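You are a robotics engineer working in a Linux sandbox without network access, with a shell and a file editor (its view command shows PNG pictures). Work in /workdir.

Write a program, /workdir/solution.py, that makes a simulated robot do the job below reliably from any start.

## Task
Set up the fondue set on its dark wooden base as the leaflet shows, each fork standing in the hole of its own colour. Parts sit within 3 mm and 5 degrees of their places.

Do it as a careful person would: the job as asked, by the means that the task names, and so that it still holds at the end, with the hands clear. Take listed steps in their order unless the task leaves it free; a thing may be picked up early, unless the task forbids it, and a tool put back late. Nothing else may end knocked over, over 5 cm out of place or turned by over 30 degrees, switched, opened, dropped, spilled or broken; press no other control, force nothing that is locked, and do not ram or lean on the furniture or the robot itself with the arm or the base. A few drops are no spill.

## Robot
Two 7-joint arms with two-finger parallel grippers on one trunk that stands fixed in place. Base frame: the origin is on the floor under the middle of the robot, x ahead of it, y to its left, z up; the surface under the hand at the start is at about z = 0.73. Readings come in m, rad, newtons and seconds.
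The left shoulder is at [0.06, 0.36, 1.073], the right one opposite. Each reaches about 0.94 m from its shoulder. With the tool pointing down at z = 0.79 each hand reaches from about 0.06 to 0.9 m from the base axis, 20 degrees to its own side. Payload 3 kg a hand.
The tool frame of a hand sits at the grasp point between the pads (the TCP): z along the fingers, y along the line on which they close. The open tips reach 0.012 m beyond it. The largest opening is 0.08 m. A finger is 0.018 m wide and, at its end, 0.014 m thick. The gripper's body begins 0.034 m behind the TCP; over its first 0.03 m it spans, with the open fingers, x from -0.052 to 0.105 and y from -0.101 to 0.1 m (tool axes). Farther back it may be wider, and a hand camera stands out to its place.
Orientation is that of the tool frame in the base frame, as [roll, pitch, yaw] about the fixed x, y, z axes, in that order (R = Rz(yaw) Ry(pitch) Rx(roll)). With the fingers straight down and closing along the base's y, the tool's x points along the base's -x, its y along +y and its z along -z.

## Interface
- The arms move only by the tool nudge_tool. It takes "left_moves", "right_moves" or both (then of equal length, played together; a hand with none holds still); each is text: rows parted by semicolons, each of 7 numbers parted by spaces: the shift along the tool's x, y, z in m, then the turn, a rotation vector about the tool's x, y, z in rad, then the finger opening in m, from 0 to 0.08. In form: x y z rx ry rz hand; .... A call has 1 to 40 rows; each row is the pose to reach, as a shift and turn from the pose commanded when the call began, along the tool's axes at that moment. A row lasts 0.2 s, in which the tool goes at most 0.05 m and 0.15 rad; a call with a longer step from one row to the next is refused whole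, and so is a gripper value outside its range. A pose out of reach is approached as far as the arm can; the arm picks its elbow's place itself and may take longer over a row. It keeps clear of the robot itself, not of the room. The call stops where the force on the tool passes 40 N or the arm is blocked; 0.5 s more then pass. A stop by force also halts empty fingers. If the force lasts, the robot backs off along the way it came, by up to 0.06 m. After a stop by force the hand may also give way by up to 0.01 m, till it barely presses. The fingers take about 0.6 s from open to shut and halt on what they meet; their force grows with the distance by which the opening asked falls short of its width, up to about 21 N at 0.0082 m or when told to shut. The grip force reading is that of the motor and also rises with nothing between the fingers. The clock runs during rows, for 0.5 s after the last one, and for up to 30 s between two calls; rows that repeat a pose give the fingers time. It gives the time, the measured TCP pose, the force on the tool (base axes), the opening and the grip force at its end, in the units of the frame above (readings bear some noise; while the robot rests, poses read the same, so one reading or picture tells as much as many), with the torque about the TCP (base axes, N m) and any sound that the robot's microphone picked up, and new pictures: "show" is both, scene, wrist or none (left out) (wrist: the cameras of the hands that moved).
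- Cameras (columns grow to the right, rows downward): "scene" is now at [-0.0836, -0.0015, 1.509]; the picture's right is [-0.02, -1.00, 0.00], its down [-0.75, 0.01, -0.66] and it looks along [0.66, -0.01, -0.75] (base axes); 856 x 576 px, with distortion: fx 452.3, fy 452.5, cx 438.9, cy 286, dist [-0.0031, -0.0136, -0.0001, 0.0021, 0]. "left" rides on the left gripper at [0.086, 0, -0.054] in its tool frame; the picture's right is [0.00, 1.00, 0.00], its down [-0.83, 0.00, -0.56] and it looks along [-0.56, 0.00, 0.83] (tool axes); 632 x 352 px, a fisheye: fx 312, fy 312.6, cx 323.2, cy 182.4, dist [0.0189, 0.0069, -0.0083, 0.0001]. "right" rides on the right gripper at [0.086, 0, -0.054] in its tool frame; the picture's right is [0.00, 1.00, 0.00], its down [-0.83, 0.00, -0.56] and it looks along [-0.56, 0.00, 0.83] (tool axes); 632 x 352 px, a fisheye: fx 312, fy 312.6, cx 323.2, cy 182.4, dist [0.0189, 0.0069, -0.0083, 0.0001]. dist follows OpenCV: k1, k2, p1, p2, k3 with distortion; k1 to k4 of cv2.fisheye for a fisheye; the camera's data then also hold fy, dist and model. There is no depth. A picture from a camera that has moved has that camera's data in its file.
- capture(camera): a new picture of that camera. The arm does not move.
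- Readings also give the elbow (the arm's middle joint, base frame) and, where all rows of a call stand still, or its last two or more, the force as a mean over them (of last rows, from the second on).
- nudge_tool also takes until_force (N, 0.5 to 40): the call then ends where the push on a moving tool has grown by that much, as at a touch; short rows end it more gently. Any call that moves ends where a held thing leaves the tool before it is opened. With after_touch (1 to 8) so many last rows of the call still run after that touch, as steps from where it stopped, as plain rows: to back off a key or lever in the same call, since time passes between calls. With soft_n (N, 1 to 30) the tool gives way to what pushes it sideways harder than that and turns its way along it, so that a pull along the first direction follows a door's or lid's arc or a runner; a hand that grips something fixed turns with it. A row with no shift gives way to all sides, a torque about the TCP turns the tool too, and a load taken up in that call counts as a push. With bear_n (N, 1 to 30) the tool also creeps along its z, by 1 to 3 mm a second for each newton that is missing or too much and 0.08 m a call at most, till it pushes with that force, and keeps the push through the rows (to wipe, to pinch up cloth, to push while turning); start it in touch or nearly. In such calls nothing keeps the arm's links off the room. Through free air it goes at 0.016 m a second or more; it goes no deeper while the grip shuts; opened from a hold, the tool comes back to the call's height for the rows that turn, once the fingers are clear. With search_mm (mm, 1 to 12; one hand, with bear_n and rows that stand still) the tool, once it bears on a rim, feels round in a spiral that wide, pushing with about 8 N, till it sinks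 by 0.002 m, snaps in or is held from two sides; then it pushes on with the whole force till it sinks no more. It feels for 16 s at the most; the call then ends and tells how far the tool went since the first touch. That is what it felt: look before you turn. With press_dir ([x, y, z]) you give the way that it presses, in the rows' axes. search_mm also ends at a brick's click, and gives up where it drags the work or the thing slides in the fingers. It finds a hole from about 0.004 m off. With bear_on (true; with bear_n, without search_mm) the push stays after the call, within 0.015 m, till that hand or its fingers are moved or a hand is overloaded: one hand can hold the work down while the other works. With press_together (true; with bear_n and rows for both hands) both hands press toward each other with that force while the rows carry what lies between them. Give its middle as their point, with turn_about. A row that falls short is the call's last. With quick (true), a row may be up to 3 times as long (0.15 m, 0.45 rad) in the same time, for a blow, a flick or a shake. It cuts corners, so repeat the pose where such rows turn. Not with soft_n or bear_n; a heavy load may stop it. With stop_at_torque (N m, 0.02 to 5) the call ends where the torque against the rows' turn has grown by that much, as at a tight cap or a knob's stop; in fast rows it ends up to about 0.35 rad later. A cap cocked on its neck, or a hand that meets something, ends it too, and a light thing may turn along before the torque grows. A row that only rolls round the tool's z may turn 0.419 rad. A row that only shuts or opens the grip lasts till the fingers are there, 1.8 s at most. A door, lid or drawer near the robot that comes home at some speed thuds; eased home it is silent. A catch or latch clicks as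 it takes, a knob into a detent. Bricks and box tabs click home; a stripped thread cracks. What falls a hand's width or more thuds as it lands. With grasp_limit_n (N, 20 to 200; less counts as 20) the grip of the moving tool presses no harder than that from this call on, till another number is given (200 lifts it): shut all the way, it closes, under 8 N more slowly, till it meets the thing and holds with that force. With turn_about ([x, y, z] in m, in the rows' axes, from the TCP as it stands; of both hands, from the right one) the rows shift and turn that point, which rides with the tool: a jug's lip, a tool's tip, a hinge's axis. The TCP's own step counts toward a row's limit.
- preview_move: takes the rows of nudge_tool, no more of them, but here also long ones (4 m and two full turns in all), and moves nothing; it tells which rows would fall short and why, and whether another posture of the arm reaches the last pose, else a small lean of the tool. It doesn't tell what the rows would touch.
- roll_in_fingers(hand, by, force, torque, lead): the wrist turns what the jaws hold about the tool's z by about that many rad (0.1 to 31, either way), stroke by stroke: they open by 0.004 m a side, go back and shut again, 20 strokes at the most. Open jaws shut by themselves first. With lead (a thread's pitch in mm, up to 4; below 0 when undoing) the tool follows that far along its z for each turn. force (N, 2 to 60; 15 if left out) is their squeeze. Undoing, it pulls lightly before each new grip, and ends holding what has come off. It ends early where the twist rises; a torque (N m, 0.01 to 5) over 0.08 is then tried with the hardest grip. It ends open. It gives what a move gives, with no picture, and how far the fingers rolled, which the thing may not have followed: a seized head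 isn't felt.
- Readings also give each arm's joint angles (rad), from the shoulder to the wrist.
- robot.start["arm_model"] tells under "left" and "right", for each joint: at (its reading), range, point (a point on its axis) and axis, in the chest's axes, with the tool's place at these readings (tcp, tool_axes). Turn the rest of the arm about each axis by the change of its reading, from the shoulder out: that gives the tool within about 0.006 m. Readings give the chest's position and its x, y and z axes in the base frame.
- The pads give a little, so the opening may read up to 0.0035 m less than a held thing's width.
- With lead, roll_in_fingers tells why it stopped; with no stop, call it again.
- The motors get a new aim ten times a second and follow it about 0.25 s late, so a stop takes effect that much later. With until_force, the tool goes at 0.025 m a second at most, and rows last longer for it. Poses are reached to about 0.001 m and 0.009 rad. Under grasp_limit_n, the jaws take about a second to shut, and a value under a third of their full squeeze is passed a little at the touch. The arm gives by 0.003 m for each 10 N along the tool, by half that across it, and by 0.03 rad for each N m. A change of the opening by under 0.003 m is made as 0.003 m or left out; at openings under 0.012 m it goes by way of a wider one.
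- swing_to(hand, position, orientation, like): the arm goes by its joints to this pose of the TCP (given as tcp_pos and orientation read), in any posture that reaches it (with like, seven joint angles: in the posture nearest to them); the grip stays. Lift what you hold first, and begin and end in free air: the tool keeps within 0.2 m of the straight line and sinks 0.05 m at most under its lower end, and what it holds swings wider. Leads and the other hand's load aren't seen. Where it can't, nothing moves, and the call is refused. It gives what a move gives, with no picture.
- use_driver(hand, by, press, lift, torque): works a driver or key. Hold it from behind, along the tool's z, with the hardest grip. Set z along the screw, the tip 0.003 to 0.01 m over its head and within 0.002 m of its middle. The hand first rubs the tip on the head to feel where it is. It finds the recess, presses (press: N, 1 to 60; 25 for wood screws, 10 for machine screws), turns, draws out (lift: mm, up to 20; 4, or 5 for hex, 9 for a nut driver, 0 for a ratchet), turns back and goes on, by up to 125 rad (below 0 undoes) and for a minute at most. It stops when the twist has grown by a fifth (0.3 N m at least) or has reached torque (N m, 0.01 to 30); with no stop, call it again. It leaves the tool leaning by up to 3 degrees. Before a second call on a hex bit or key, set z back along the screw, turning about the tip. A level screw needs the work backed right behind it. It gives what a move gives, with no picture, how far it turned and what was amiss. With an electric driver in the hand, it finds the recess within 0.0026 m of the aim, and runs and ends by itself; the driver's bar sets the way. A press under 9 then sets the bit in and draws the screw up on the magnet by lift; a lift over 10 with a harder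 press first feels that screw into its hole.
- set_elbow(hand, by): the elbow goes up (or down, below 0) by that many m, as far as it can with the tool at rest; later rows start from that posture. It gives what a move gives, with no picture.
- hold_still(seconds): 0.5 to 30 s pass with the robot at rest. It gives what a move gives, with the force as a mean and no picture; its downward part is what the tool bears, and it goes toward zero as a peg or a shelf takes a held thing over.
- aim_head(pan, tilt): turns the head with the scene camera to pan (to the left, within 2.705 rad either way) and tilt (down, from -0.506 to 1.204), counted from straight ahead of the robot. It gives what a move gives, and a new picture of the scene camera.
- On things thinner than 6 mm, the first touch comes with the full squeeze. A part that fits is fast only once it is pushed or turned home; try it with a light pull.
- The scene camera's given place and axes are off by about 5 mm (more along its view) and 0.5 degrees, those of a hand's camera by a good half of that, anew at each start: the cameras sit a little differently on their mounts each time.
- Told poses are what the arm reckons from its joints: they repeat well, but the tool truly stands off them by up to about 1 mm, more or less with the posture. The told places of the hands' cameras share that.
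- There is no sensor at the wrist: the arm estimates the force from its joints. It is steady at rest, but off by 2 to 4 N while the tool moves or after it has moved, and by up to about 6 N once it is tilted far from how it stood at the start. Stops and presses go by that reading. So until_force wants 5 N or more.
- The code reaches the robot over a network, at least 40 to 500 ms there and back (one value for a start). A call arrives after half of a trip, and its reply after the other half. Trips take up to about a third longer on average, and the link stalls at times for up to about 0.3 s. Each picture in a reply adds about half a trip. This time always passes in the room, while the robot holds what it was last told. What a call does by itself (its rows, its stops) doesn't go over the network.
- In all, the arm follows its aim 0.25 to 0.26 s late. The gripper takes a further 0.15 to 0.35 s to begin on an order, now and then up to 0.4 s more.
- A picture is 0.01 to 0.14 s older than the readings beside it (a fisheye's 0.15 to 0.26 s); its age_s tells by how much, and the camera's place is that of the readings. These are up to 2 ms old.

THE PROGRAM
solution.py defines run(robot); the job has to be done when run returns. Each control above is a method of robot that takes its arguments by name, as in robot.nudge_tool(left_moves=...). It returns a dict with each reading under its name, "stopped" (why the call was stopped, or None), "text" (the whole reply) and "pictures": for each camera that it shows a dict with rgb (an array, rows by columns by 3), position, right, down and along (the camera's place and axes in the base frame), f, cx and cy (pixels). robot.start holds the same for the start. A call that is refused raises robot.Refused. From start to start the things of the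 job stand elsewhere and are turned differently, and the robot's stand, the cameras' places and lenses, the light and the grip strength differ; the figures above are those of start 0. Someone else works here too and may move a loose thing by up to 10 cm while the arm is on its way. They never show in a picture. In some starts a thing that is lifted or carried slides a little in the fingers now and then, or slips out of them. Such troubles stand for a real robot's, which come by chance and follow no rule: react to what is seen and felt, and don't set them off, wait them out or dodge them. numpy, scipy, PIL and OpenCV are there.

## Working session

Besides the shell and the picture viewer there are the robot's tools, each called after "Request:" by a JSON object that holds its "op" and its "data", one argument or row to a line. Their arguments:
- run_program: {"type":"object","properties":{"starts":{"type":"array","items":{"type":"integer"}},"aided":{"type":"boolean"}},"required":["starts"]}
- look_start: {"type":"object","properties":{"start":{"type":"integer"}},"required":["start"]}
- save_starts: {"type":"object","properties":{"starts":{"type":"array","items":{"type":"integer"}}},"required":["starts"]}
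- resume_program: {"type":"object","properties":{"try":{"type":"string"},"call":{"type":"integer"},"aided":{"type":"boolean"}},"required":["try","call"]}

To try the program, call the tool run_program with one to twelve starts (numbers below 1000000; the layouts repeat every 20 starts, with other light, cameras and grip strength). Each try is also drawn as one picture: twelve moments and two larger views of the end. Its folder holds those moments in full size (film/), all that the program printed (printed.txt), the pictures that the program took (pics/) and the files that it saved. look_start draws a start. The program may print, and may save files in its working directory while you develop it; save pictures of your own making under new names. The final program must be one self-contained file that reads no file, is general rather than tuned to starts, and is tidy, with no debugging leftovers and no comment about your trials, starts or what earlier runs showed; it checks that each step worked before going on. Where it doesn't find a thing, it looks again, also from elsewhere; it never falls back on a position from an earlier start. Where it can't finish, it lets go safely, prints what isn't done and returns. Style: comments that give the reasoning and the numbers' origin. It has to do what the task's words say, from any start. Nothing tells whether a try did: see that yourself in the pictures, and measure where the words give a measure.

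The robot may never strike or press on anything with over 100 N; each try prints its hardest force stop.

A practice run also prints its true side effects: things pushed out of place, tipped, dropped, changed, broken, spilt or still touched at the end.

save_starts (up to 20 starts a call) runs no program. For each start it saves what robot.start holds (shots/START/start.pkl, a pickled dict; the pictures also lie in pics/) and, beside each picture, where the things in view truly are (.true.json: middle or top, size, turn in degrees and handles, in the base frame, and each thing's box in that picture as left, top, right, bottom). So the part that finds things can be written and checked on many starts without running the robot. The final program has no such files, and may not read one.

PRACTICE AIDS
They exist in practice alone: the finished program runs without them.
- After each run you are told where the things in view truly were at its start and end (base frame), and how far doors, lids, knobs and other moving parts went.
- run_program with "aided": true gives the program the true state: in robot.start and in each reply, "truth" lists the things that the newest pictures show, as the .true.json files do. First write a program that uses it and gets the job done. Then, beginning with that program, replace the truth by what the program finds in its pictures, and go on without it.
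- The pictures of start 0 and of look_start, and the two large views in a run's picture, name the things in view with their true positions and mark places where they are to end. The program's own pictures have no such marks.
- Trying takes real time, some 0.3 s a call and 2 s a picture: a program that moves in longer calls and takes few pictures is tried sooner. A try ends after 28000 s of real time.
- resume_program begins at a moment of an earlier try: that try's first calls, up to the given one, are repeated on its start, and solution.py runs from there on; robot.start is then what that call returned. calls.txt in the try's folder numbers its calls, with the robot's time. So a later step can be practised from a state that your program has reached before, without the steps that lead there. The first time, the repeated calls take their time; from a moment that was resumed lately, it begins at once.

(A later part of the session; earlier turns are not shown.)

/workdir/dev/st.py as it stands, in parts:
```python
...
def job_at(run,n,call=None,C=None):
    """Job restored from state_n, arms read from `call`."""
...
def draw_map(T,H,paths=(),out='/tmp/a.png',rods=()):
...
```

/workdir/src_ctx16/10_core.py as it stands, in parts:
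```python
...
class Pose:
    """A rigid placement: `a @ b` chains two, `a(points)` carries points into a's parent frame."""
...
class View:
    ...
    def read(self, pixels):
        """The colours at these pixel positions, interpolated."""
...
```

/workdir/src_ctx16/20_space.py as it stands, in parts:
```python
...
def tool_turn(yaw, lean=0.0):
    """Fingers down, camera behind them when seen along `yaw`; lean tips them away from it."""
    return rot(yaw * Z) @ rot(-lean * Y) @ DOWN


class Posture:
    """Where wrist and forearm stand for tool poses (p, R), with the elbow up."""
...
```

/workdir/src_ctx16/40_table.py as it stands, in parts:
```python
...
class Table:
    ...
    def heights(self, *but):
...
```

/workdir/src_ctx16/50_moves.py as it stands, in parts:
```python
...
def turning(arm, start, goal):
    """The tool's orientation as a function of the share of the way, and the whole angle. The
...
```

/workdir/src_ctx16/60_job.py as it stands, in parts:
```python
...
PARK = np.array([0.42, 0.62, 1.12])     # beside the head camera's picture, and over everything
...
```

```bash
cd /workdir && cat src/60_job.py | tail -n +331
```

```text
            arm.set_opening(plan.opening)
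            with self.trying(plan):
                view = self.travel(arm, plan.way_in[0])
            # Found again just where this view had missed it, it has not moved: the view is at fault.
            if missed_at and np.linalg.norm(missed_at(part.middle) - part.pose(part.middle)) < 0.003:
                return plan
            seen = self.inspect(view, part, anywhere=not part.fallen)
            missed_at = None if seen else part.pose
            # Each look shifts things a little, so a grip at hand need not be the very best.
            if seen and (part.located or not part.lies):
                nearby = self.plan(part, over=arm)
                if nearby.score > 0.8 * min(plan.score, 0.4):
                    return nearby
        raise Trouble(f"the {part.name} is not where it seemed to be")

    def grasp(self, plan):
        """Goes into the planned grip and shuts the fingers. A side grip has little of the pads
        on the rod, so it feels for the surface under it."""
        arm, part = plan.arm, plan.part
        way = [arm.pose, *plan.way_in, plan.tool.shifted(-0.004 * plan.sideways * Z)]
        arm.set_opening(plan.opening)
        if arm.run(straight(way, 0.004), until_force=8):
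            if np.linalg.norm(arm.pose.p - plan.tool.p) > 0.006 * plan.sideways:
                raise Trouble(f"the fingers met something on the way to the {part.name}")
            arm.glide(arm.pose.shifted(0.001 * Z))
        arm.set_opening(0.0)
        if not arm.holds(part):
            raise Trouble(f"the fingers closed on {arm.width * 1000:.1f} mm, not on the {part.name}")
        # Wherever the hand has come to stand, the pads bring the part to their middle.
        aside = arm.pose.R[:, 1] * (arm.pose.R[:, 1] @ (arm.pose.p - plan.tool.p))
        part.pose = part.dropped_at = None
        part.gripped = part.in_hand = arm.pose.inv() @ plan.source.shifted(aside)

    def lift(self, plan):
        """Lifts a part clear and makes sure that it hangs well."""
        arm, part = plan.arm, plan.part
        start = arm.pose.shifted(self.table.way_out(arm, part) if plan.sideways else 0)
        goal = start.shifted((part.sink + SLIDE_ROOM) * Z)
        arm.run(straight([arm.pose, start, goal], 0.008) + [goal] * 2, show=True)
        self.see_held(arm, arm.view(), part)
        if np.linalg.norm(part.in_hand.inv().p - part.gripped.inv().p) > 0.008:
            raise Trouble(f"the {part.name} has slid too far in the fingers to be carried")

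    def hand_over(self, plan):
        """Holds a rod up for the other hand, which takes it by its top. Gives the transfer by
        which that hand goes on."""
        table, rod, giver, taker = self.table, plan.part, plan.arm, self.other(plan.arm)
        self.see_held(giver, self.travel(giver, plan.target @ rod.in_hand.inv(), rod), rod)
        pose, hand = giver.pose @ rod.in_hand, [(giver.pose, HAND), (giver.pose, fingers(giver.width))]
        surface = np.concatenate([place(solid.points(FINE)) for place, solid in hand])
        for looks in range(4):
            heights = table.heights()
            plan = self.plan_onward([Grips(taker, heights, rod, reading, askew=True).avoid(surface)
                                     for reading in rod.readings(pose)], heights)
            if plan.score <= 0:
                raise Trouble(f"the other hand has no grip on the {rod.name}")
            # From straight above, the camera would see it end on.
            plan.way_in = [plan.tool.shifted(STAND_OFF * pose.axis), plan.tool]
            if looks > 1 and taker.is_near(plan.way_in[0]):
                break
            taker.set_opening(plan.opening)
            heights.add(np.concatenate([surface, pose(rod.surface)]))
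            view = taker.follow(plan_route(taker, heights, plan.way_in[0]))
            fit = fit_rod(view.behind(hand), rod, pose, HELD_UP)
            pose = fit.pose if fit.support > 0.45 else pose
        try:
            self.grasp(plan)
            giver.set_opening(rod.opening)
        finally:
            # One of the two hands has it now; the other opens and draws back along its fingers.
            empty = taker if giver.holds(rod) else giver
            empty.set_opening(rod.opening)
            empty.glide(empty.pose.shifted(-STAND_OFF * empty.pose.axis), 0.01)
        plan.source = plan.target               # there is no way back from here
        return plan

    def see_held(self, arm, view, part, doubt=0.0):
        """Notes where a held part truly hangs. The last pose stands unless another fits better by
        `doubt`; if the picture doesn't tell, every move toward a seat stops at a touch anyway."""
        if not arm.holds(part):
            raise Trouble(f"the {part.name} slipped out")
        # Each search starts from the grip itself, so that the errors of the looks don't add up.
        pose = arm.pose @ part.gripped
        across = unit(np.cross(arm.pose.R[:, 1], pose.axis))
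        frame = Pose(arm.pose.p, np.column_stack([across, np.cross(pose.axis, across), pose.axis]))
        # It can slide till its top is at the finger tips. That is believed only where it fits
        # clearly better, as the camera looks along that way.
        can_tell = part.top_shows and part.gripped.axis[2] < -0.5
        most = (part.height - part.gripped.inv().p[2] + 0.008) * can_tell
        guesses = [(Guess(spun(pose, turn), ASKEW if part.askew else IN_FINGERS, frame), 0.0)
                   for turn in part.spins]
        guesses += [(Guess(pose.shifted(-slide * Z), SLID, frame), 0.08) for slide in np.arange(0, most, 0.007)]
        bar = rate(view, part.outline, arm.pose @ part.in_hand).merit + doubt
        for guess, handicap in guesses:
            fit = search([view], part.outline, guess)
            if fit.merit - handicap > bar and part.shows(view, fit):
                part.in_hand, bar = arm.pose.inv() @ fit.pose, fit.merit - handicap

    def line_up(self, arm, part, target):
        """Lowers a held part to 4 mm over its place, steering by pictures that show both. Gives
        the tool pose that takes out the last bit of error."""
        for step in range(5):
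            view = arm.view()
            # Close over a hole, its rim can pass for the part's lower end, which has an eighth of
            # a fork's outline; a slide or a swing puts twice as much of it out of place.
            close = self.gap(arm, part, target) < part.sink + SLIDE_ROOM / 2
            self.see_held(arm, view, part, doubt=0.15 * close)
            pose = arm.pose @ part.in_hand
            self.refit_base(view.behind([(pose, part)]), marks=all_marks if at_racks(target) else base_marks)
            wanted = (self.table.base @ target).shifted((part.sink + (0.004 if step else 0.009)) * Z)
            if not part.period:
                wanted.R = swing(pose.axis, wanted.axis) @ pose.R
            # The wrist sticks and then jumps by 0.01 rad, so turns under that only add noise.
            square = np.linalg.norm(rotvec(wanted.R.T @ pose.R)) < (0.01 if step < 2 else 0.02)
            if square:
                wanted.R = pose.R
            miss = (wanted.p - pose.p) * (1, 1, 0)
            if np.linalg.norm(miss) < 0.0015:
                wanted.p -= 0.3 * miss          # small shifts come out a third too long
            goal = wanted @ part.in_hand.inv()
            if step == 4 or step > 1 and square and np.linalg.norm(miss) < 0.0006:
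                return goal
            # Always arriving from above keeps the joints' play on the same side.
            rows = straight([arm.pose, goal.shifted(0.003 * Z), goal], 0.003)
            if arm.run(rows + [goal] * 2, show=True, until_force=8):
                self.back_off(arm, part, target)
        return arm.pose

    def gap(self, arm, part, target):
        """How far a held part is over a pose in the base's frame."""
        return (arm.pose @ part.in_hand).p[2] - self.table.base(target.p)[2]

    def back_off(self, arm, part, target):
        """After a touch on the rim, which tells how much lower the part hangs than it seemed to."""
        level = self.table.base(target.p)[2] + part.sink
        part.gripped, part.in_hand = (pose.shifted((level - arm.pose(pose.p)[2]) * arm.pose.R[2])
                                      for pose in (part.gripped, part.in_hand))
        arm.glide(arm.pose.shifted(SLIDE_ROOM * Z), 0.006, show=True)

    def lower(self, arm, part, target, hover, offset):
        """Lowers a held part from this far beside `hover` till it bears; tells whether it went in.
        Once its end is 8 mm in, the hand comes over the hole, which sets a swung rod upright."""
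        way = [arm.pose] + [hover.shifted(share * offset - depth * Z) for share, depth in (
            (1, 0.0015), (1, 0.012), (0, 0.016), (0, part.sink + 0.012))]
        if not arm.run(straight(way, 0.0015), until_force=6):
            arm.glide(hover.shifted(0.01 * Z), 0.005)
            raise Trouble(f"nothing is there to bear the {part.name}")
        # From 3 mm down it is past the chamfer and only rubs, which a firmer push overcomes.
        if part.sink / 2 < self.gap(arm, part, target) < part.sink - 0.003:
            arm.glide(arm.pose.shifted(-(part.sink + 0.004) * Z), 0.0015, until_force=14)
        return self.gap(arm, part, target) < part.sink / 2

    def insert(self, arm, part, target):
        """Carries a part to a pose in the base's frame and sets it in there."""
        over = (self.table.base @ target).shifted((part.sink + SLIDE_ROOM) * Z)
        self.travel(arm, over @ part.in_hand.inv(), part)
        # What the camera can't tell well is a swing away from it, of up to 2 degrees. So a part that
        # stays on the rim is tried along the line of sight, in steps that the chamfers will bridge,
        # and then to either side. Offsets are complex: along that line, and across it.
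        steps = np.arange(0.0018, 0.003 + 0.035 * part.grip_height, 0.002)
        probes = [0, *np.outer(steps, (1, -1)).flat, *(0.0018 * np.exp(1j * np.radians([60, 240, 120, 300])))]
        for tries in (1, len(probes)):
            hover = self.line_up(arm, part, target)
            sight = unit(hover.R @ (part.in_hand.p - CAMERA_MOUNT.p) * (1, 1, 0))
            for probe in probes[:tries]:
                offset = probe.real * sight + probe.imag * np.cross(Z, sight)
                if probe:
                    raised = Pose((*arm.pose.p[:2], hover.p[2]), arm.pose.R)
                    arm.run(straight([arm.pose, raised, hover.shifted(offset)], 0.003))
                if self.lower(arm, part, target, hover, offset):
                    arm.glide(arm.pose.shifted(0.001 * Z))      # eases the push before letting go
                    # One that is held askew is set right by the next grip.
                    part.pose = spun(target, part.feel_turn(arm.width))
                    return
            self.back_off(arm, part, target)
        raise Trouble(f"the {part.name} does not go in")

    def put(self, plan, pose):
        """Takes a held part to a pose in the base's frame; a rod held from the side stays over it."""
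        arm, part = plan.arm, plan.part
        if plan.sideways:
            self.travel(arm, self.table.base @ pose.shifted(0.02 * Z) @ part.in_hand.inv(), part)
        else:
            self.insert(arm, part, part.socket_at(pose) or pose)

    def let_go(self, arm, part, places):
        """Opens, draws back and looks where the part is: at that one of these places that it was
        over, or else under the hand. What still hangs in the fingers is first lowered till it
        bears."""
        base = self.table.base
        try:
            if arm.holds(part) and part.pose is None:
                arm.glide(arm.pose.shifted((base.p[2] - arm.pose.p[2]) * Z), 0.003, until_force=6)
        finally:
            if part.pose is None:
                pose, part.askew = base.inv() @ arm.pose @ part.in_hand, True
                part.pose = next((place for place in places if np.linalg.norm((place.p - pose.p)[:2]) < 0.02),
                                 upright(pose.p * (1, 1, 0), pose.yaw))
                part.dropped_at = part.pose
            part.lost = True
            arm.set_opening(arm.opening or max(part.opening, arm.width + 0.004))
            arm.glide(arm.pose.shifted(STAND_OFF * Z), 0.01, show=True)
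        self.inspect(arm.view(), part)

    def carry(self, part):
        """One try at taking a part to its seat; a part that won't go there is put back."""
        plan = self.approach(part)
        if part.misfit < part.allowed:
            return
        base = self.table.base
        places = [base.inv() @ plan.source]
        try:
            with self.trying(plan):
                self.grasp(plan)
            self.lift(plan)
            if plan.to_hand_over:
                plan = self.hand_over(plan)
                self.lift(plan)
            places.append(base.inv() @ plan.target)
            self.put(plan, places[-1])
        except Trouble:
            if part.pose is None and plan.arm.holds(part):
                self.put(plan, base.inv() @ plan.source)
            raise
        finally:
            self.let_go(plan.arm, part, places)

    # The leaflet's steps

    def lay_out_steps(self):
        """Gives each part its seat, and lists them in the leaflet's order."""
        table = self.table
        (cup,), (crown,), (ring,), (pot,), (collar,) = map(table.of, (Cup, Crown, Ring, Pot, Collar))
        legs = table.of(Leg)
        for part, z in ((cup, 0.0097), (crown, 0.0395), (ring, 0.0894), (pot, 0.0930), (collar, 0.1645)):
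            part.seat = Pose(z * Z)
        for leg, hole in zip(legs, LEG_HOLES[::-1]):
            leg.seat = Pose(hole - leg.sink * Z)
        crown.rests_on, ring.rests_on, pot.rests_on, collar.rests_on = [cup], legs, [ring], [pot]
        self.assign_forks()
        # Block by block; in each the far hole first, as a nearer fork would hide it from the hand.
        forks = sorted(table.of(Fork), key=lambda fork: (fork.seat.p[0], -table.base(fork.seat.p * Y)[0]))
        self.steps = [cup, crown, *legs, ring, pot, collar, *forks]
        for part in self.steps:
            part.home = part.home or part.pose

    def take_care(self, part):
        """A mishap may have moved the board, what the part rests on, or one of its kind. A part
        that has come down at its seat hides what is under it, but shows that it is there."""
        self.check_board()
        if not part.rests_on:
            self.review([twin for twin in self.table.of(type(part))
                         if twin is not part and twin.misfit < twin.allowed])
            return
        if part.lost:
            self.seek(part)
        if not part.is_near(part.seat):
            self.review(part.rests_on)

    def assemble(self, steps):
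        """Works on the first of these parts that is not in its seat until there is none."""
        while True:
            part = next((part for part in steps if part.misfit > part.allowed), None)
            if part is None:
                return
            if part.tries >= ATTEMPTS:
                raise Trouble(f"the {part.name} did not get to its place")
            part.tries += 1
            try:
                self.carry(part)
            except Trouble as trouble:
                print(f"{part.name}: {trouble}")
                with suppress(Trouble):
                    self.take_care(part)
            # A third of the tolerance is kept in hand, until a part has passed or had three tries.
            if part.misfit < part.allowed or part.tries >= 3:
                part.allowed = max(part.allowed, 1.0)
            while part.displaced and part.misfit < part.allowed:
                self.stand(*part.displaced.pop())

    def work(self):
        self.survey()
        loose = [part for part in self.table.parts if not isinstance(part, Rod)]
        for part in loose:
            if not part.lost:
                self.confirm(part)
        for part in loose:
            if part.lost:
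                self.seek(part)
        self.lay_out_steps()
        self.assemble(self.steps)
        # A last look at what stands in the open, and at putting right what has moved since.
        self.review(self.table.of((Collar, Fork)))
        self.assemble(self.steps)


def run(robot):
    job = Job(robot)
    try:
        job.work()
    except Trouble as trouble:
        left = [part.name for part in job.steps if part.misfit > 1] or ["all parts"]
        print(f"Not done: {trouble}. Not in place: {', '.join(left)}.")
    for arm in job.arms:
        try:
            job.park(arm)
        except Trouble as trouble:
            print(f"The {arm.side} arm did not get clear: {trouble}")
```

```bash
cd /workdir && tail -30 runs/036_start415/log.txt | cut -c1-260; cat dev/st.py; cat dev/lib.py; ls runs/036_start415 | head -40
```

```text
      fit[177] fork sup 0.81 view 0.73 p [726.9  78.5 748.7] d [0.8 1.  0. ] tilt 0.2 yaw 90.0 marks 0.83/38 | vs truth [-0.2  0.2 -0.3] tilt 0.0 yaw 90.0
      fit[178] base sup 0.97 view 0.36 p [726.3 -49.5 738.6] d [ 0.  -0.  -0.1] tilt 0.0 yaw 90.1 
      fit[179] fork sup 0.96 view 0.34 p [ 676.1 -176.7  748.7] d [-0.3 -0.1  0. ] tilt 0.1 yaw -89.9 marks 0.99/32 | vs truth [-0.6  0.3 -0.3] tilt 0.0 yaw -90.0
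   #218 t732 L rows 24 {} -> p [ 421.7  621.1 1116.9] F [0. 2. 0.] w 18.2 e0/0 
   #219 t737 R rows 21 {'show': 'wrist'} -> p [ 655.1 -218.4 1038.7] F [ 0.   2.4 -0.2] w 18.2 e0/0 
      fit[180] base sup 0.92 view 0.35 p [726.2 -49.7 738.9] d [-0.1 -0.1  0.3] tilt 0.0 yaw 90.0 
      fit[181] fork sup 0.91 view 0.73 p [ 726.6 -177.   749. ] d [ 0.3 -0.3  0. ] tilt 0.1 yaw 90.1 marks 0.89/38 | vs truth [-0.6 -0.1 -0. ] tilt 0.0 yaw 90.0
      fit[182] base sup 0.92 view 0.36 p [726.1 -49.7 739.2] d [-0.1 -0.1  0.2] tilt 0.0 yaw 90.0 
      fit[183] fork sup 0.93 view 0.71 p [ 775.  -176.9  749.1] d [-1.2 -0.2 -0.1] tilt 0.1 yaw -90.0 marks 0.92/38 | vs truth [-1.9  0.   0.1] tilt 0.0 yaw -90.0
CARRY fork
CONFIRM fork
   #220 t742 R rows 18 {'show': 'wrist'} -> p [466.6  81.3 909.5] F [-0.3  2.9 -0.2] w 18.2 e10/0 
      fit[184] fork sup 0.78 view 0.68 p [587.9 159.7 746.4] d [-3.4  0.1 -0.4] tilt 91.5 yaw 3.3 loose marks 0.94/32 | vs truth [-0.6 -0.1 -1.2] tilt 90.0 yaw 0.0
   #221 t744 R rows 5 {'show': 'wrist'} -> p [498.5 116.3 878.3] F [ 2.7  1.8 -0.3] w 18.2 e6/0 
      fit[185] fork sup 1.00 view 0.32 p [589.5 159.9 745.6] d [0. 0. 0.] tilt 93.6 yaw 4.9 LOCATE True first 0.84 dihedral 1 marks 0.89/9 | vs truth [ 3.6  0.4 -5.5] tilt 90.0 yaw 0.0
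   plan fork left score 0.24 merit -0.98 lean 11 LAY o18 grip [ 0. 10. 68.] target [280. -78.   5.]
   #222 t758 R rows 33 {} -> p [ 420.4 -618.9 1123.1] F [-0.5  0.7 -0.1] w 18.2 e85/-9 
   #223 swing_to {'hand': 'right', 'position': [0.4204, -0.6189, 1.1231], 'orientation': [3.14, -0.002, 2.543], 'like': [-0.6, -0.4, 0.0, 2.3, 0.0, 1.0, 0.0]}
   #224 t766 L rows 28 {'show': 'wrist'} -> p [593.5  91.9 820. ] F [-1.6  1.7 -0.1] w 18.2 e46/-3 
      fit[186] fork sup 0.30 view 0.56 p [589.6 160.1 745.9] d [0.1 0.3 0.3] tilt 93.6 yaw 4.8 loose marks 0.29/8 NOSHOW | vs truth [ 3.4  0.7 -5.2] tilt 90.0 yaw 0.0
SEEK fork
fork: the fork was not found
CHECK_BOARD 
CARRY fork
SEEK fork
fork: the fork was not found
CHECK_BOARD 
Not done: the fork did not get to its place. Not in place: fork.
The left arm did not get clear: the left arm has no way there within its reach
END calls 224 real 1043 s cpu 121 s
exec(open('/workdir/dev/lib.py').read())
def _zp(p): return None if p is None else Pose(*p)
def job_at(run,n,call=None,C=None):
    """Job restored from state_n, arms read from `call`."""
    C=C or calls_of(run); s=Job(FakeRobot(C[0][2]))
    d=pickle.load(open(f'/workdir/runs/{run}/state_%03d.pkl'%n,'rb')); T=s.table=Table(_zp(d['base']),Pose()); T.leaflet=_zp(d['leaflet']); T.clutter=d['clutter']; s.head_error=_zp(d['head'])
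    k=call or n; s.head_cast,s.arms[0].cast,s.arms[1].cast=d.get('casts',np.ones((3,3)))
    while 'left_tcp_pos' not in C[k][2]: k-=1
    for a,(m,o) in zip(s.arms,d['arms']): a.mount_error=_zp(m); a.opening=o; a.take_readings(C[k][2])
    T.parts=[globals()[q['kind']](_zp(q['pose'])) for q in d['parts']]
    for p,q in zip(T.parts,d['parts']): p.seat=_zp(q['seat']); p.tint=q['tint']; p.allowed=q['allowed']; p.lost=q['lost']; p.fallen=q['fallen']; p.askew=q.get('askew',False); p.rests_on=[T.parts[i] for i in q['rests']]
    s.steps=[T.parts[i] for i in d['steps']]
    return s,C
def draw_map(T,H,paths=(),out='/tmp/a.png',rods=()):
    h=H.heights[120:400,180:620]; im=cv2.applyColorMap(np.clip((h-.72)/.3*255,0,255).astype(np.uint8),cv2.COLORMAP_VIRIDIS); im=cv2.resize(im,None,fx=2,fy=2,interpolation=cv2.INTER_NEAREST)
    px=lambda p:np.int32(np.column_stack([(p[:,1]+1)/.0025-180,p[:,0]/.0025-120])*2)
    for p,c in zip(paths,[(0,0,255),(255,255,255),(0,255,255),(255,0,255),(0,128,255),(255,255,0)]*9): cv2.polylines(im,[px(np.array(p))],False,c,1,cv2.LINE_AA)
    for p in rods: cv2.polylines(im,[px(np.array(p))],False,(0,0,255),2,cv2.LINE_AA); cv2.circle(im,tuple(map(int,px(np.array(p))[0])),4,(255,255,255),-1)
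    im=im[::-1,::-1]
    if out: cv2.imwrite(out,im)
    return im
import pickle,sys,glob,json,time
from PIL import Image,ImageDraw
for f in sorted(glob.glob('/workdir/src/*.py')): exec(compile(open(f).read(),f,'exec'))
CUP,CROWN,LEG,RING,POT,COLLAR,FORK=Cup(),Crown(),Leg(),Ring(),Pot(),Collar(),Fork()
np.set_printoptions(suppress=True,linewidth=200)
def mm(v,n=1): return np.round(np.asarray(v)*1e3,n)
def matched(v,outline,pose,reach=2):
    e,n,_=edges_in_sight(v,outline,pose); P=v.project(pose(e.points)); f,w=match_edges(v,P,n,e.contrast,reach); return e,P,n,f,w
def overlay(v,items,size=600,pad=12,box=None):
    M=[matched(v,o,p) for o,p in items]; U=np.concatenate([m[1] for m in M]) if M else []
    if box is None:
        lo,hi=(U.min(0)-pad,U.max(0)+pad) if len(U) else (np.zeros(2),np.array(v.rgb.shape[1::-1])); c=(lo+hi)/2; h=(hi-lo).max()/2; box=[int(c[0]-h),int(c[1]-h),int(c[0]-h)+int(2*h),int(c[1]-h)+int(2*h)]
    k=size/(box[2]-box[0]); im=Image.fromarray(v.rgb.astype(np.uint8)).crop(box).resize((size,int(k*(box[3]-box[1]))),Image.BICUBIC); D=ImageDraw.Draw(im)
    r=1.3 if k>1.5 else .6
    for e,P,n,f,w in M:
        for u,o in zip(P,(w>0.3)&(np.abs(np.sum((f-P)*n,1))<1)): x,y=(u+.5-box[:2])*k; D.ellipse((x-r,y-r,x+r,y+r),fill=(0,255,0) if o else (255,0,255))
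    return im.rotate(180) if v.fisheye else im
def sheet(ims,cols,out='/tmp/a.png',tags=None):
    w=max(i.width for i in ims);h=max(i.height for i in ims); W=Image.new('RGB',(w*cols,h*-(-len(ims)//cols)))
    for k,i in enumerate(ims):
        if tags: ImageDraw.Draw(i).text((3,3),str(tags[k]),fill=(255,255,0))
        W.paste(i,((k%cols)*w,(k//cols)*h))
    W.save(out)
class FakeRobot:
    def __init__(s,start): s.start=start; s.Refused=KeyError
def start_of(n): return pickle.load(open(f'/workdir/shots/{n}/start.pkl','rb'))
def truth_of(n):
    T=[]
    for c in ['scene','left','right']:
        for t in json.load(open(f'/workdir/shots/{n}/pics/000_{c}.true.json'))['things']:
            if not any(u['name']==t['name'] and u['centre']==t['centre'] for u in T): T.append(t)
    return T
NAMES={'burner cup':CUP,'burner crown':CROWN,'stand leg':LEG,'pot ring':RING,'cheese pot':POT,'splash collar':COLLAR,'fondue fork':FORK}
def piece_fit(obs,kind,fixed=()):
    """obs: (view,pose). Joint fit of a radial and axial offset per outline piece, poses free."""
    rows=[];n=len(kind.edges(Z)); J=[];r=[];W=[];cnt=np.zeros(n)
    for oi,(v,pose) in enumerate(obs):
        eye=pose.inv()(v.pose.p)
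        for pi,pc in enumerate(kind.edges(eye)):
            pc=pc.only(~kind.hides(pc.points,eye)); e,P,nn,f,w=matched(v,lambda _:pc,pose,3)
            if not len(P): continue
            d=np.sum((f-P)*nn,1); j=np.zeros((len(P),2*n+6*len(obs))); s=lambda q:np.sum((v.project(q)-P)*nn,1)/1e-5
            j[:,2*pi]=s(pose(e.points+1e-5*unit(e.outward*[1,1,0]))); j[:,2*pi+1]=s(pose(e.points+1e-5*Z))
            for a in range(6): j[:,2*n+6*oi+a]=s(pose.stepped(1e-5*np.eye(6)[a])(e.points))
            J.append(j);r.append(d);W.append(w);cnt[pi]+=len(d); rows+= [pi]*len(d)
    J=np.concatenate(J);r=np.concatenate(r);W=np.concatenate(W);rows=np.array(rows); x=np.zeros(J.shape[1])
    sg=np.r_[np.full(2*n,.002),np.tile([.003,.003,.003,.05,.05,.05],len(obs))]; sg[list(fixed)]=1e-6
    for sc in (2,1.5,1,.7,.5,.5):
        w=W/(1+((r-J@x)/sc)**2)**2; x=np.linalg.solve(J.T@(w[:,None]*J)+np.diag(sg**-2.),J.T@(w*r))
    for pi in range(n): m=rows==pi; print('   piece',pi,'out %+.2f z %+.2f'%tuple(x[2*pi:2*pi+2]*1e3),'n',m.sum(),'sup %.2f'%np.mean(W[m]*(np.abs(r-J@x)[m]<1)),'mad %.2f'%np.median(np.abs(r-J@x)[m]))
def true_base(n):
    T=truth_of(n%20)+truth_of(n%20+20); b=[t for t in T if t['name']=='pot ring'][0]
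    return upright([*b['centre'][:2],0.739],np.radians(b['yaw']))@Pose([0.33,0.018,0])
def true_things(n):
    T=[]
    for t in truth_of(n%20)+truth_of(n%20+20):
        if not any(u['name']==t['name'] and np.linalg.norm(np.subtract(u['centre'],t['centre']))<.01 for u in T): T.append(t)
    return T
def calls_of(run):
    out=[]
    for n in sorted(glob.glob(f'/workdir/runs/{run}/calls_*.pkl')):
        f=open(n,'rb')
        while True:
            try: out.append(pickle.load(f))
            except EOFError: break
    for c in out:
        for p in c[2]['pictures'].values(): p['rgb']=cv2.imdecode(np.frombuffer(p['rgb'],np.uint8),-1)
    return out
def fits_of(run):
    out=[];f=open(glob.glob(f'/workdir/runs/{run}/fits.pkl')[0],'rb')
    while True:
        try: out.append(pickle.load(f))
        except EOFError: return out
def pose_of(r,s): return Pose(r[s+'_tcp_pos'],Rotation.from_euler('xyz',r[s+'_orientation']).as_matrix())
def view_of(C,f):
    r=C[f['call']][2]; cam=Pose(*f['cam']); pic=min((p for k,p in r['pictures'].items()),key=lambda p:np.linalg.norm(p['position']-cam.p)); v=View(pic,f.get('cast',1)); v.pose=cam
    v.screens=[(Pose(p,R),Solid(t,b)) for p,R,t,b in f['screens']]; return v
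KINDS={k.name:k for k in NAMES.values()}
def part_of(f):
    k=type(KINDS[f['name']])()
    if f.get('tint') is not None: k.tint=f['tint']
    k.askew=f.get('askew',False); k.lost=f.get('lost',False); k.pose=None if f.get('held') else Pose(); k.gripped=Pose(R=f.get('gR'))
    return k
def outline_of(f): return base_marks if f['name']=='base' else part_of(f).outline
def guess_of(f): return Guess(Pose(*f['guess']),f['sigma'],Pose(*f['frame']))
calls.txt
calls_00.pkl
calls_01.pkl
calls_02.pkl
calls_03.pkl
film
film.png
fits.pkl
log.txt
pics
printed.txt
solution.py
state_015.pkl
state_031.pkl
state_043.pkl
state_055.pkl
state_064.pkl
state_076.pkl
state_087.pkl
state_100.pkl
state_115.pkl
state_130.pkl
state_144.pkl
state_158.pkl
state_169.pkl
state_182.pkl
state_195.pkl
state_206.pkl
state_219.pkl
state_224.pkl
```

```bash
cd /workdir && cat > /tmp/t1.py <<'E'
exec(open('/workdir/dev/st.py').read())
s,C=job_at('036_start415',224,224)
a=s.arms[0]; print(a.pose.p, a.pose.R.round(2), C[224][2]['left_joint angles'], C[224][2]['left_elbow'])
P=Posture(a,a.pose.p,a.pose.R); print('ease',P.ease,'reach',P.reach,'roll',P.roll, a.roll_range, P.elbow)
for dz in (0,.02,.05,.1,.15,.2,.3):
    P=Posture(a,a.pose.p+dz*Z,a.pose.R); print(dz,'ease',P.ease,'reach',P.reach,'roll',P.roll)
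H=s.table.heights()
goal=Pose(PARK,tool_turn(.6))
ori,ang=turning(a,a.pose,goal); print(ang)
for t in np.linspace(0,1,11):
    p=a.pose.p+t*(goal.p-a.pose.p); P=Posture(a,p,ori(t)); print(round(t,1),p.round(3),'ease',P.ease.round(2),'reach',P.reach.round(3),'roll',P.roll.round(2))
for p in s.table.parts: print(p.name,p.lost,p.pose and s.table.base(p.pose.p).round(3))
draw_map(s.table,H)
E
python3 /tmp/t1.py; cat src/40_table.py | sed -n 150,399p
```

```text
[0.5935 0.0919 0.82  ] [[ 0.08 -1.    0.02]
 [-0.98 -0.08 -0.2 ]
 [ 0.2  -0.   -0.98]] [0.152, 0.531, 0.29, 2.11, 0.072, 0.426, 1.984] [0.2821, 0.3021, 1.305]
ease 0.321694905112897 reach 0.49596664746620567 roll 1.7626010189774206 [-3.64774, 2.07694] [0.26343222 0.25970807 1.30812793]
0 ease 0.321694905112897 reach 0.49596664746620567 roll 1.7626010189774206
0.02 ease 0.19682790960534602 reach 0.49354132270306156 roll 1.7875744180789308
0.05 ease 0.028382740788022165 reach 0.491547804032897 roll 1.8212634518423956
0.1 ease -0.20846630366410102 reach 0.4925591415757128 roll 1.8686332607328202
0.15 ease -0.4011930374469075 reach 0.4988268705969212 roll 1.9071786074893815
0.2 ease -0.5609421702896911 reach 0.5100679489480137 roll 1.9391284340579382
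0.3 ease -0.8158794410943382 reach 0.545919629863649 roll 1.9901158882188676
1.251757936473271
0.0 [0.594 0.092 0.82 ] ease 0.32 reach 0.496 roll 1.76
0.1 [0.576 0.145 0.85 ] ease 1.0 reach 0.459 roll 1.62
0.2 [0.559 0.198 0.88 ] ease 1.0 reach 0.427 roll 1.49
0.3 [0.541 0.25  0.91 ] ease 1.0 reach 0.401 roll 1.34
0.4 [0.524 0.303 0.94 ] ease 1.0 reach 0.383 roll 1.18
0.5 [0.507 0.356 0.97 ] ease 1.0 reach 0.372 roll 1.0
0.6 [0.489 0.409 1.   ] ease 1.0 reach 0.37 roll 0.81
0.7 [0.472 0.462 1.03 ] ease 1.0 reach 0.376 roll 0.61
0.8 [0.455 0.514 1.06 ] ease 1.0 reach 0.39 roll 0.4
0.9 [0.437 0.567 1.09 ] ease 1.0 reach 0.411 roll 0.19
1.0 [0.42 0.62 1.12] ease 1.0 reach 0.437 roll -0.03
leg False [0.756 0.001 0.751]
leg False [ 0.756 -0.101  0.751]
leg False [ 0.667 -0.05   0.751]
fork False [0.776 0.077 0.749]
fork False [ 0.727 -0.177  0.749]
fork True [0.59  0.16  0.746]
fork False [0.727 0.078 0.749]
fork False [ 0.775 -0.177  0.749]
fork False [ 0.676 -0.177  0.749]
crown False [ 0.725 -0.05   0.779]
ring False [ 0.726 -0.049  0.829]
collar False [ 0.726 -0.05   0.904]
pot False [ 0.726 -0.05   0.832]
cup False [ 0.726 -0.051  0.747]
    side = BOARD[1][1] + LEAFLET_DEPTH + 0.01
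    guesses = [Guess(base @ upright((x, side, -BOARD_THICKNESS), np.pi), BESIDE_BOARD)
               for x in np.linspace(-0.35, 0.35, 15)]
    return max((search([view], leaflet_outline, guess) for guess in guesses),
               key=lambda fit: fit.merit * fit.in_view).pose


def fit_round(view, part, pose, was_seated):
    """Fits a round part that stands near `pose`. Its turn is sought all round if the picture
    holds the whole of it; else, where one stray edge could pass for its marks, only nearby."""
    def guess(pose, sigma):
        # The top is what shows best, so a tilt is counted about that.
        return Guess(pose, sigma, pose @ Pose(part.height * Z))

    def evidence(turn):
        # Half of the marks lie on some edge by chance. A part in its seat is seldom turned.
        found, in_sight = part.marks_found(view, spun(fit.pose, turn))
        return found - (0.3 if was_seated and abs(turn) < 0.05 else 0.5) * in_sight

    fit = search([view], lambda eye: part.unhidden(part.edges(eye), eye),
                 guess(pose, [0.005, 0.005, 0.004, 0.1, 0.1, 0]))
    if part.period:
        whole = view.frames(view.project(fit.pose(part.skin))).mean() > 0.9
        span = part.period / 2 if whole else 0.1
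        # Steps of 1 mm at its rim, which is two or three pixels in a close view.
        turned = spun(fit.pose, max(np.arange(-span, span, 0.001 / part.radius), key=evidence))
        fit = search([view], part.outline, guess(turned, [0.002, 0.002, 0.002, 0.03, 0.03, 0.04]))
    return fit


class Table:
    """The base's pose, and all else relative to it, so that a better look at the base sets the
    rest right as well."""

    def __init__(self, base, leaflet):
        self.base, self.leaflet = base, base.inv() @ leaflet
        self.parts = []
        self.clutter = np.zeros((0, 3))

    def of(self, kind):
        return [part for part in self.parts if isinstance(part, kind)]

    def standing(self, *but):
        return [part for part in self.parts if part.pose is not None and part not in but]

    def screens(self, but=None):
        """What may hide things from a camera, without the part or the FIXTURES looked at."""
        return ([(self.base, FIXTURES)] * (but is not FIXTURES) + [(self.base @ self.leaflet, LEAFLET)]
                + [(self.base @ part.pose, part) for part in self.standing(but)])

    def heights(self, *but):
        level = self.base.p[2] - BOARD_THICKNESS
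        heights = HeightMap(level, HeightMap(level))
        heights.add(self.base(np.concatenate(
            [FIXTURE_SURFACE, self.leaflet(LEAFLET_SURFACE)]
            + [part.pose(part.surface) for part in self.standing(*but)])))
        heights.clutter.add(self.base(np.concatenate(
            [self.clutter] + [DOUBT + pose.p + part.height * Z
                              for part in self.standing(*but) for pose in part.haunts])))
        return heights

    def beyond_board(self, level):
        """How far each cell of the height map is outside the board."""
        local = self.base.inv()(HeightMap.places(level))[..., :2]
        return np.max(np.maximum(BOARD[0][:2] - local, local - BOARD[1][:2]), -1)

    def note_clutter(self, view):
        """Clear edges round the board that no known thing explains are taken as the rims of
        other things, up to 45 mm high. The wood's grain stays under the threshold."""
        level = self.base.p[2] - BOARD_THICKNESS
        floor = HeightMap.places(level)
        outside = self.beyond_board(level)
        bare = (outside > 0) & (outside < 0.25)
        bare[bare] = view.behind(self.screens()).sees(floor[bare])
        bare = cv2.erode(bare.astype(np.uint8), np.ones((9, 9))) > 0
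        rims = floor[bare & (np.sum(np.abs(slopes(view, floor)) ** 2, -1) > 0.5)]
        sight = view.pose.p - rims
        self.clutter = self.base.inv()(np.concatenate(
            [rims + z * sight / sight[:, 2:] for z in (0.015, 0.03, 0.045)]))

    def is_free(self, part, pose):
        """Whether the middle of a part at this pose would be outside all that is known."""
        middle = pose(part.middle)
        bodies = [(Pose(), (*BLOCKS[1][1][:2], DECK)),
                  (self.leaflet, (LEAFLET_HALF, LEAFLET_DEPTH, LEAFLET_HEIGHT))]
        bodies += [(other.pose @ Pose(other.middle), other.middle + 0.7 * other.radius * (X + Y))
                   for other in self.standing(part) if not other.lost]
        return not any(np.all(np.abs(body.inv()(middle)) < half) for body, half in bodies)

    def vacant(self, part):
        """The poses in which a rod could stand in a socket that no other part takes up."""
        return [Pose(socket) for socket in part.sockets
                if all(np.linalg.norm(other.pose.p - socket) > 0.01 for other in self.standing(part))]

    def open_places(self, arm, rod):
        """Poses in which a rod would lie with its barrel flat on the board, or on the bare table beside
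        it, and have room for a hand over either end: the best two for each way that it can point."""
        def room(points, yaw):
            turns = np.tile([[tool_turn(yaw)], [tool_turn(yaw + np.pi)]], (1, len(points), 1, 1))
            return arm.score(heights, np.array([points + 0.012 * Z] * 2), turns).max(0)

        heights, stations, places = self.heights(rod), np.arange(0, rod.height, 0.01), []
        spots = self.base(grid((0.4, 0.02), (0.25, 0.02), (0, 1)).reshape(-1, 3) + np.mean(BOARD, 0))
        spots[:, 2] = heights.heights[heights.cells(spots)] + rod.barrel[0]
        for yaw in self.base.yaw + np.arange(4) * np.pi / 2:
            spines = spots[:, None] + np.outer(stations, heading(yaw))
            ground = heights.heights[heights.cells(spines[:, stations < rod.barrel[2]])]
            spines = spines[(np.ptp(ground, axis=1) < 0.001) & (ground[:, 0] < self.base.p[2] + 0.001)
                            & (heights.gap(spines, 0.02) > 0) & (heights.clutter.gap(spines, 0.04) > 0)]
            feet, scores = spines[:, 0], np.minimum(room(spines[:, 2], yaw), room(spines[:, -1], yaw))
            # The board is the surer ground, and a short way the safer.
            merits = scores + 30 * feet[:, 2] - np.linalg.norm(feet - self.base(rod.pose.p), axis=1)
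            for _ in range(2):
                if np.any(scores > 0.6):
                    foot = feet[np.argmax(np.where(scores > 0.6, merits, -np.inf))]
                    places.append(Pose(foot, rot(yaw * Z) @ rot(np.pi / 2 * Y)))
                    scores[np.linalg.norm(feet - foot, axis=1) < 0.15] = 0
        return places

    def way_out(self, arm, rod):
        """The least shift along the ground that draws a rod, just gripped, from under other parts
        and has room for the hand; none if there is no such shift."""
        heights, roofs, pose = self.heights(), HeightMap(0), arm.pose @ rod.in_hand
        for part in self.of((Ring, Pot, Collar)):
            roofs.add(self.base(part.pose(part.surface)))
        ways = []
        for end in (1, -1):
            shifts = np.outer(np.arange(0, 0.16, 0.005), end * unit(pose.axis * (1, 1, 0))) + 0.003 * Z
            room = arm.score(heights, arm.pose.p + shifts, np.tile(arm.pose.R, (len(shifts), 1, 1)), arm.width)
            out = roofs.gap(pose(rod.skin) + shifts[:, None], 0.005) > -0.005
            ways += list(shifts[np.logical_and.accumulate(room > 0) & out])
        return min(ways, key=np.linalg.norm, default=0 * Z)

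    def measure_rod(self, view, rod, pose):
        # A rod that is in a socket is nearer to its middle than an earlier look can tell.
        socket = rod.socket_at(pose)
        if socket:
            return search([view], rod.outline, Guess(self.base @ socket, IN_SOCKET))
        pose, on_end = self.base @ pose, pose.tilt < UPSET
        if rod.located and not rod.lost:
            return fit_rod(view, rod, pose, LOCATED)
        rests = resting(self.heights(*self.of(Rod)), rod, pose(rod.barrel_middle),
                        Z if on_end else pose.axis, view.pose.p)
        rested = max(rests, key=lambda rest: rest.axis @ pose.axis, default=pose)
        return fit_rod(view, rod, rested, ON_END if on_end else LYING)

    def locate(self, rod, first, second):
        """Fits a fallen rod to the view in which it was last measured and to one more at once;
        tells whether both bear the fit out."""
        views, pose = [view.behind(self.screens(rod)) for view in (first, second)], self.base @ rod.pose
        fit = max((search(views, rod.outline, one_sided(rod, start, first.pose.p))
                   for start in (pose, triangulate(views, rod, pose))), key=lambda fit: fit.merit)
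        self.note(rod, fit)
        rod.located = rod.shows(views[0], fit) and all(
            rate(view, rod.outline, fit.pose).support > 0.45 for view in views)
        rod.lost = not rod.located
        return rod.located

    def measure(self, view, part, pose):
        """The fit of a part near a pose in the base's frame, or None if it isn't seen there."""
        view = view.behind(self.screens(part))
        if isinstance(part, Rod):
            fit = self.measure_rod(view, part, pose)
            # Many things look like a fork's handle, so a lost one must show its steel too.
            needed = 0.4 * (part.lost and not part.socket_at(self.base.inv() @ fit.pose))
        else:
            fit = fit_round(view, part, self.base @ pose, pose is part.pose and part.misfit < 1)
            # The head camera's word on the turn is only a first guess; a hand's must be sure.
            needed = 0.6 if view.arm else 0.0
        if part.period and needed:
            found, in_sight = part.marks_found(view, fit.pose)
            if found < needed * max(in_sight, 16):
                return None
        return fit if part.shows(view, fit) else None

    def note(self, part, fit):
        """Takes a part's pose from a fit, or counts it as lost if there is none."""
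        part.located &= not part.lost
        part.lost = fit is None
        if fit:
            part.pose = self.base.inv() @ fit.pose
            part.fallen = isinstance(part, Rod) and not part.socket_at(part.pose)
        part.askew |= part.fallen
        return not part.lost

    def within_sight(self, view, level):
        """The cells at which things are sought: round the board and, for a hand camera, up to 0.5 m
        from it, where a fork's handle is 6 pixels wide."""
        distance = np.linalg.norm(HeightMap.places(level) - view.pose.p, axis=-1)
        return (self.beyond_board(level) < 0.35) & (distance < (0.5 if view.arm else np.inf))

    def round_guesses(self, view, part):
        """Poses in which a part stands on the board or the table and has round edges in the picture."""
        level = self.base.p[2] + part.stands_at
        scores = roundness(view, part.circles, HeightMap.places(level)) * self.within_sight(view, level)
        return [upright(cell_place(cell, level)) for cell in peaks(scores, 8)]

    def dropped_guesses(self, view, part):
        """The same within 0.1 m of where a part was dropped. There it may have landed on anything,
        and at a tilt, so planes of all heights and slopes are tried."""
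        floor, drop, guesses = self.heights(part), self.base(part.dropped_at.p), []
        window = grid(*[(0.1 + part.radius, HeightMap.CELL)] * 2, (0, 1))[:, :, 0]
        top = floor.heights[floor.cells(drop + window)].max()
        for tilt in np.radians(np.arange(0, 49, 12)):
            levels = np.arange(floor.level, top + 0.008, 0.015) + part.radius * np.sin(tilt) / 2
            for turn in np.linspace(0, 2 * np.pi, int(30 * np.sin(tilt)) + 1, endpoint=False):
                R = rot(tilt * heading(turn))
                for level in levels:
                    places = Pose((*drop[:2], level), R)(window)
                    scores = roundness(view, part.circles, places, R[:, 2])
                    guesses += [(scores[cell], Pose(places[cell], R)) for cell in peaks(scores, 2)]
        resting = [(score, pose) for score, pose in guesses if abs(floor.gap(pose(part.skin))) < 0.015]
        return [pose for _, pose in sorted(resting, key=lambda guess: -guess[0])[:10]]

    def rod_guesses(self, view, rod):
        """Poses in which a fallen rod, lying or on end, would look like a bar in the picture."""
        level, eye = self.base.p[2] + rod.barrel[0], view.pose.p
        floor, guesses = self.heights(*self.of(Rod)), []
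        for place, way in bars(view, rod, level, self.within_sight(view, level)):
            # A leg's ends are alike. A rod that stands on end points away from under the camera.
            on_end = abs(unit(np.cross(way, eye - place))[2]) < 0.15
            for way in [way, -way][:1 + bool(rod.period)] + [Z] * int(on_end):
                guesses += resting(floor, rod, place, way, eye)
        view = view.behind(self.screens(rod))
        return [pose for pose in guesses if view.sees(pose(rod.patch_points)).any()]

    def find(self, view, part, decoys=()):
        """Searches the whole picture for a part, except at the places of things that have already
        passed for it; notes its pose and tells if it is there."""
        if part.pose and not part.fallen:
            part.missed_at = [part.pose]
        guesses = (self.rod_guesses if isinstance(part, Rod) else self.round_guesses)(view, part)
        if part.circles and part.dropped_at:
            guesses += self.dropped_guesses(view, part)
        poses = [self.base.inv() @ guess for guess in guesses] + self.vacant(part)
        fits = [self.measure(view, part, pose) for pose in [part.pose, *poses]
                if pose and self.is_free(part, pose)]
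        twins = [(twin, (self.base @ twin.pose).inv()) for twin in self.standing(part)
                 if type(twin) is type(part) and not twin.lost]

        def is_new(fit):
            # What lies in line with another part of its kind is that part, seen at a wrong depth.
            beyond = 2 * fit.pose(part.patch_points.mean(0)) - view.pose.p
            return (self.is_free(part, self.base.inv() @ fit.pose)
                    and not any(twin.hides(local([beyond]), local(view.pose.p)) for twin, local in twins)
                    and all(np.linalg.norm(fit.pose(part.middle) - decoy) > 0.03 for decoy in decoys))

        fits = [fit for fit in fits if fit and is_new(fit)]
        best = max(fits, key=lambda fit: fit.support * np.sqrt(fit.in_view), default=None)
        return self.note(part, best)
```

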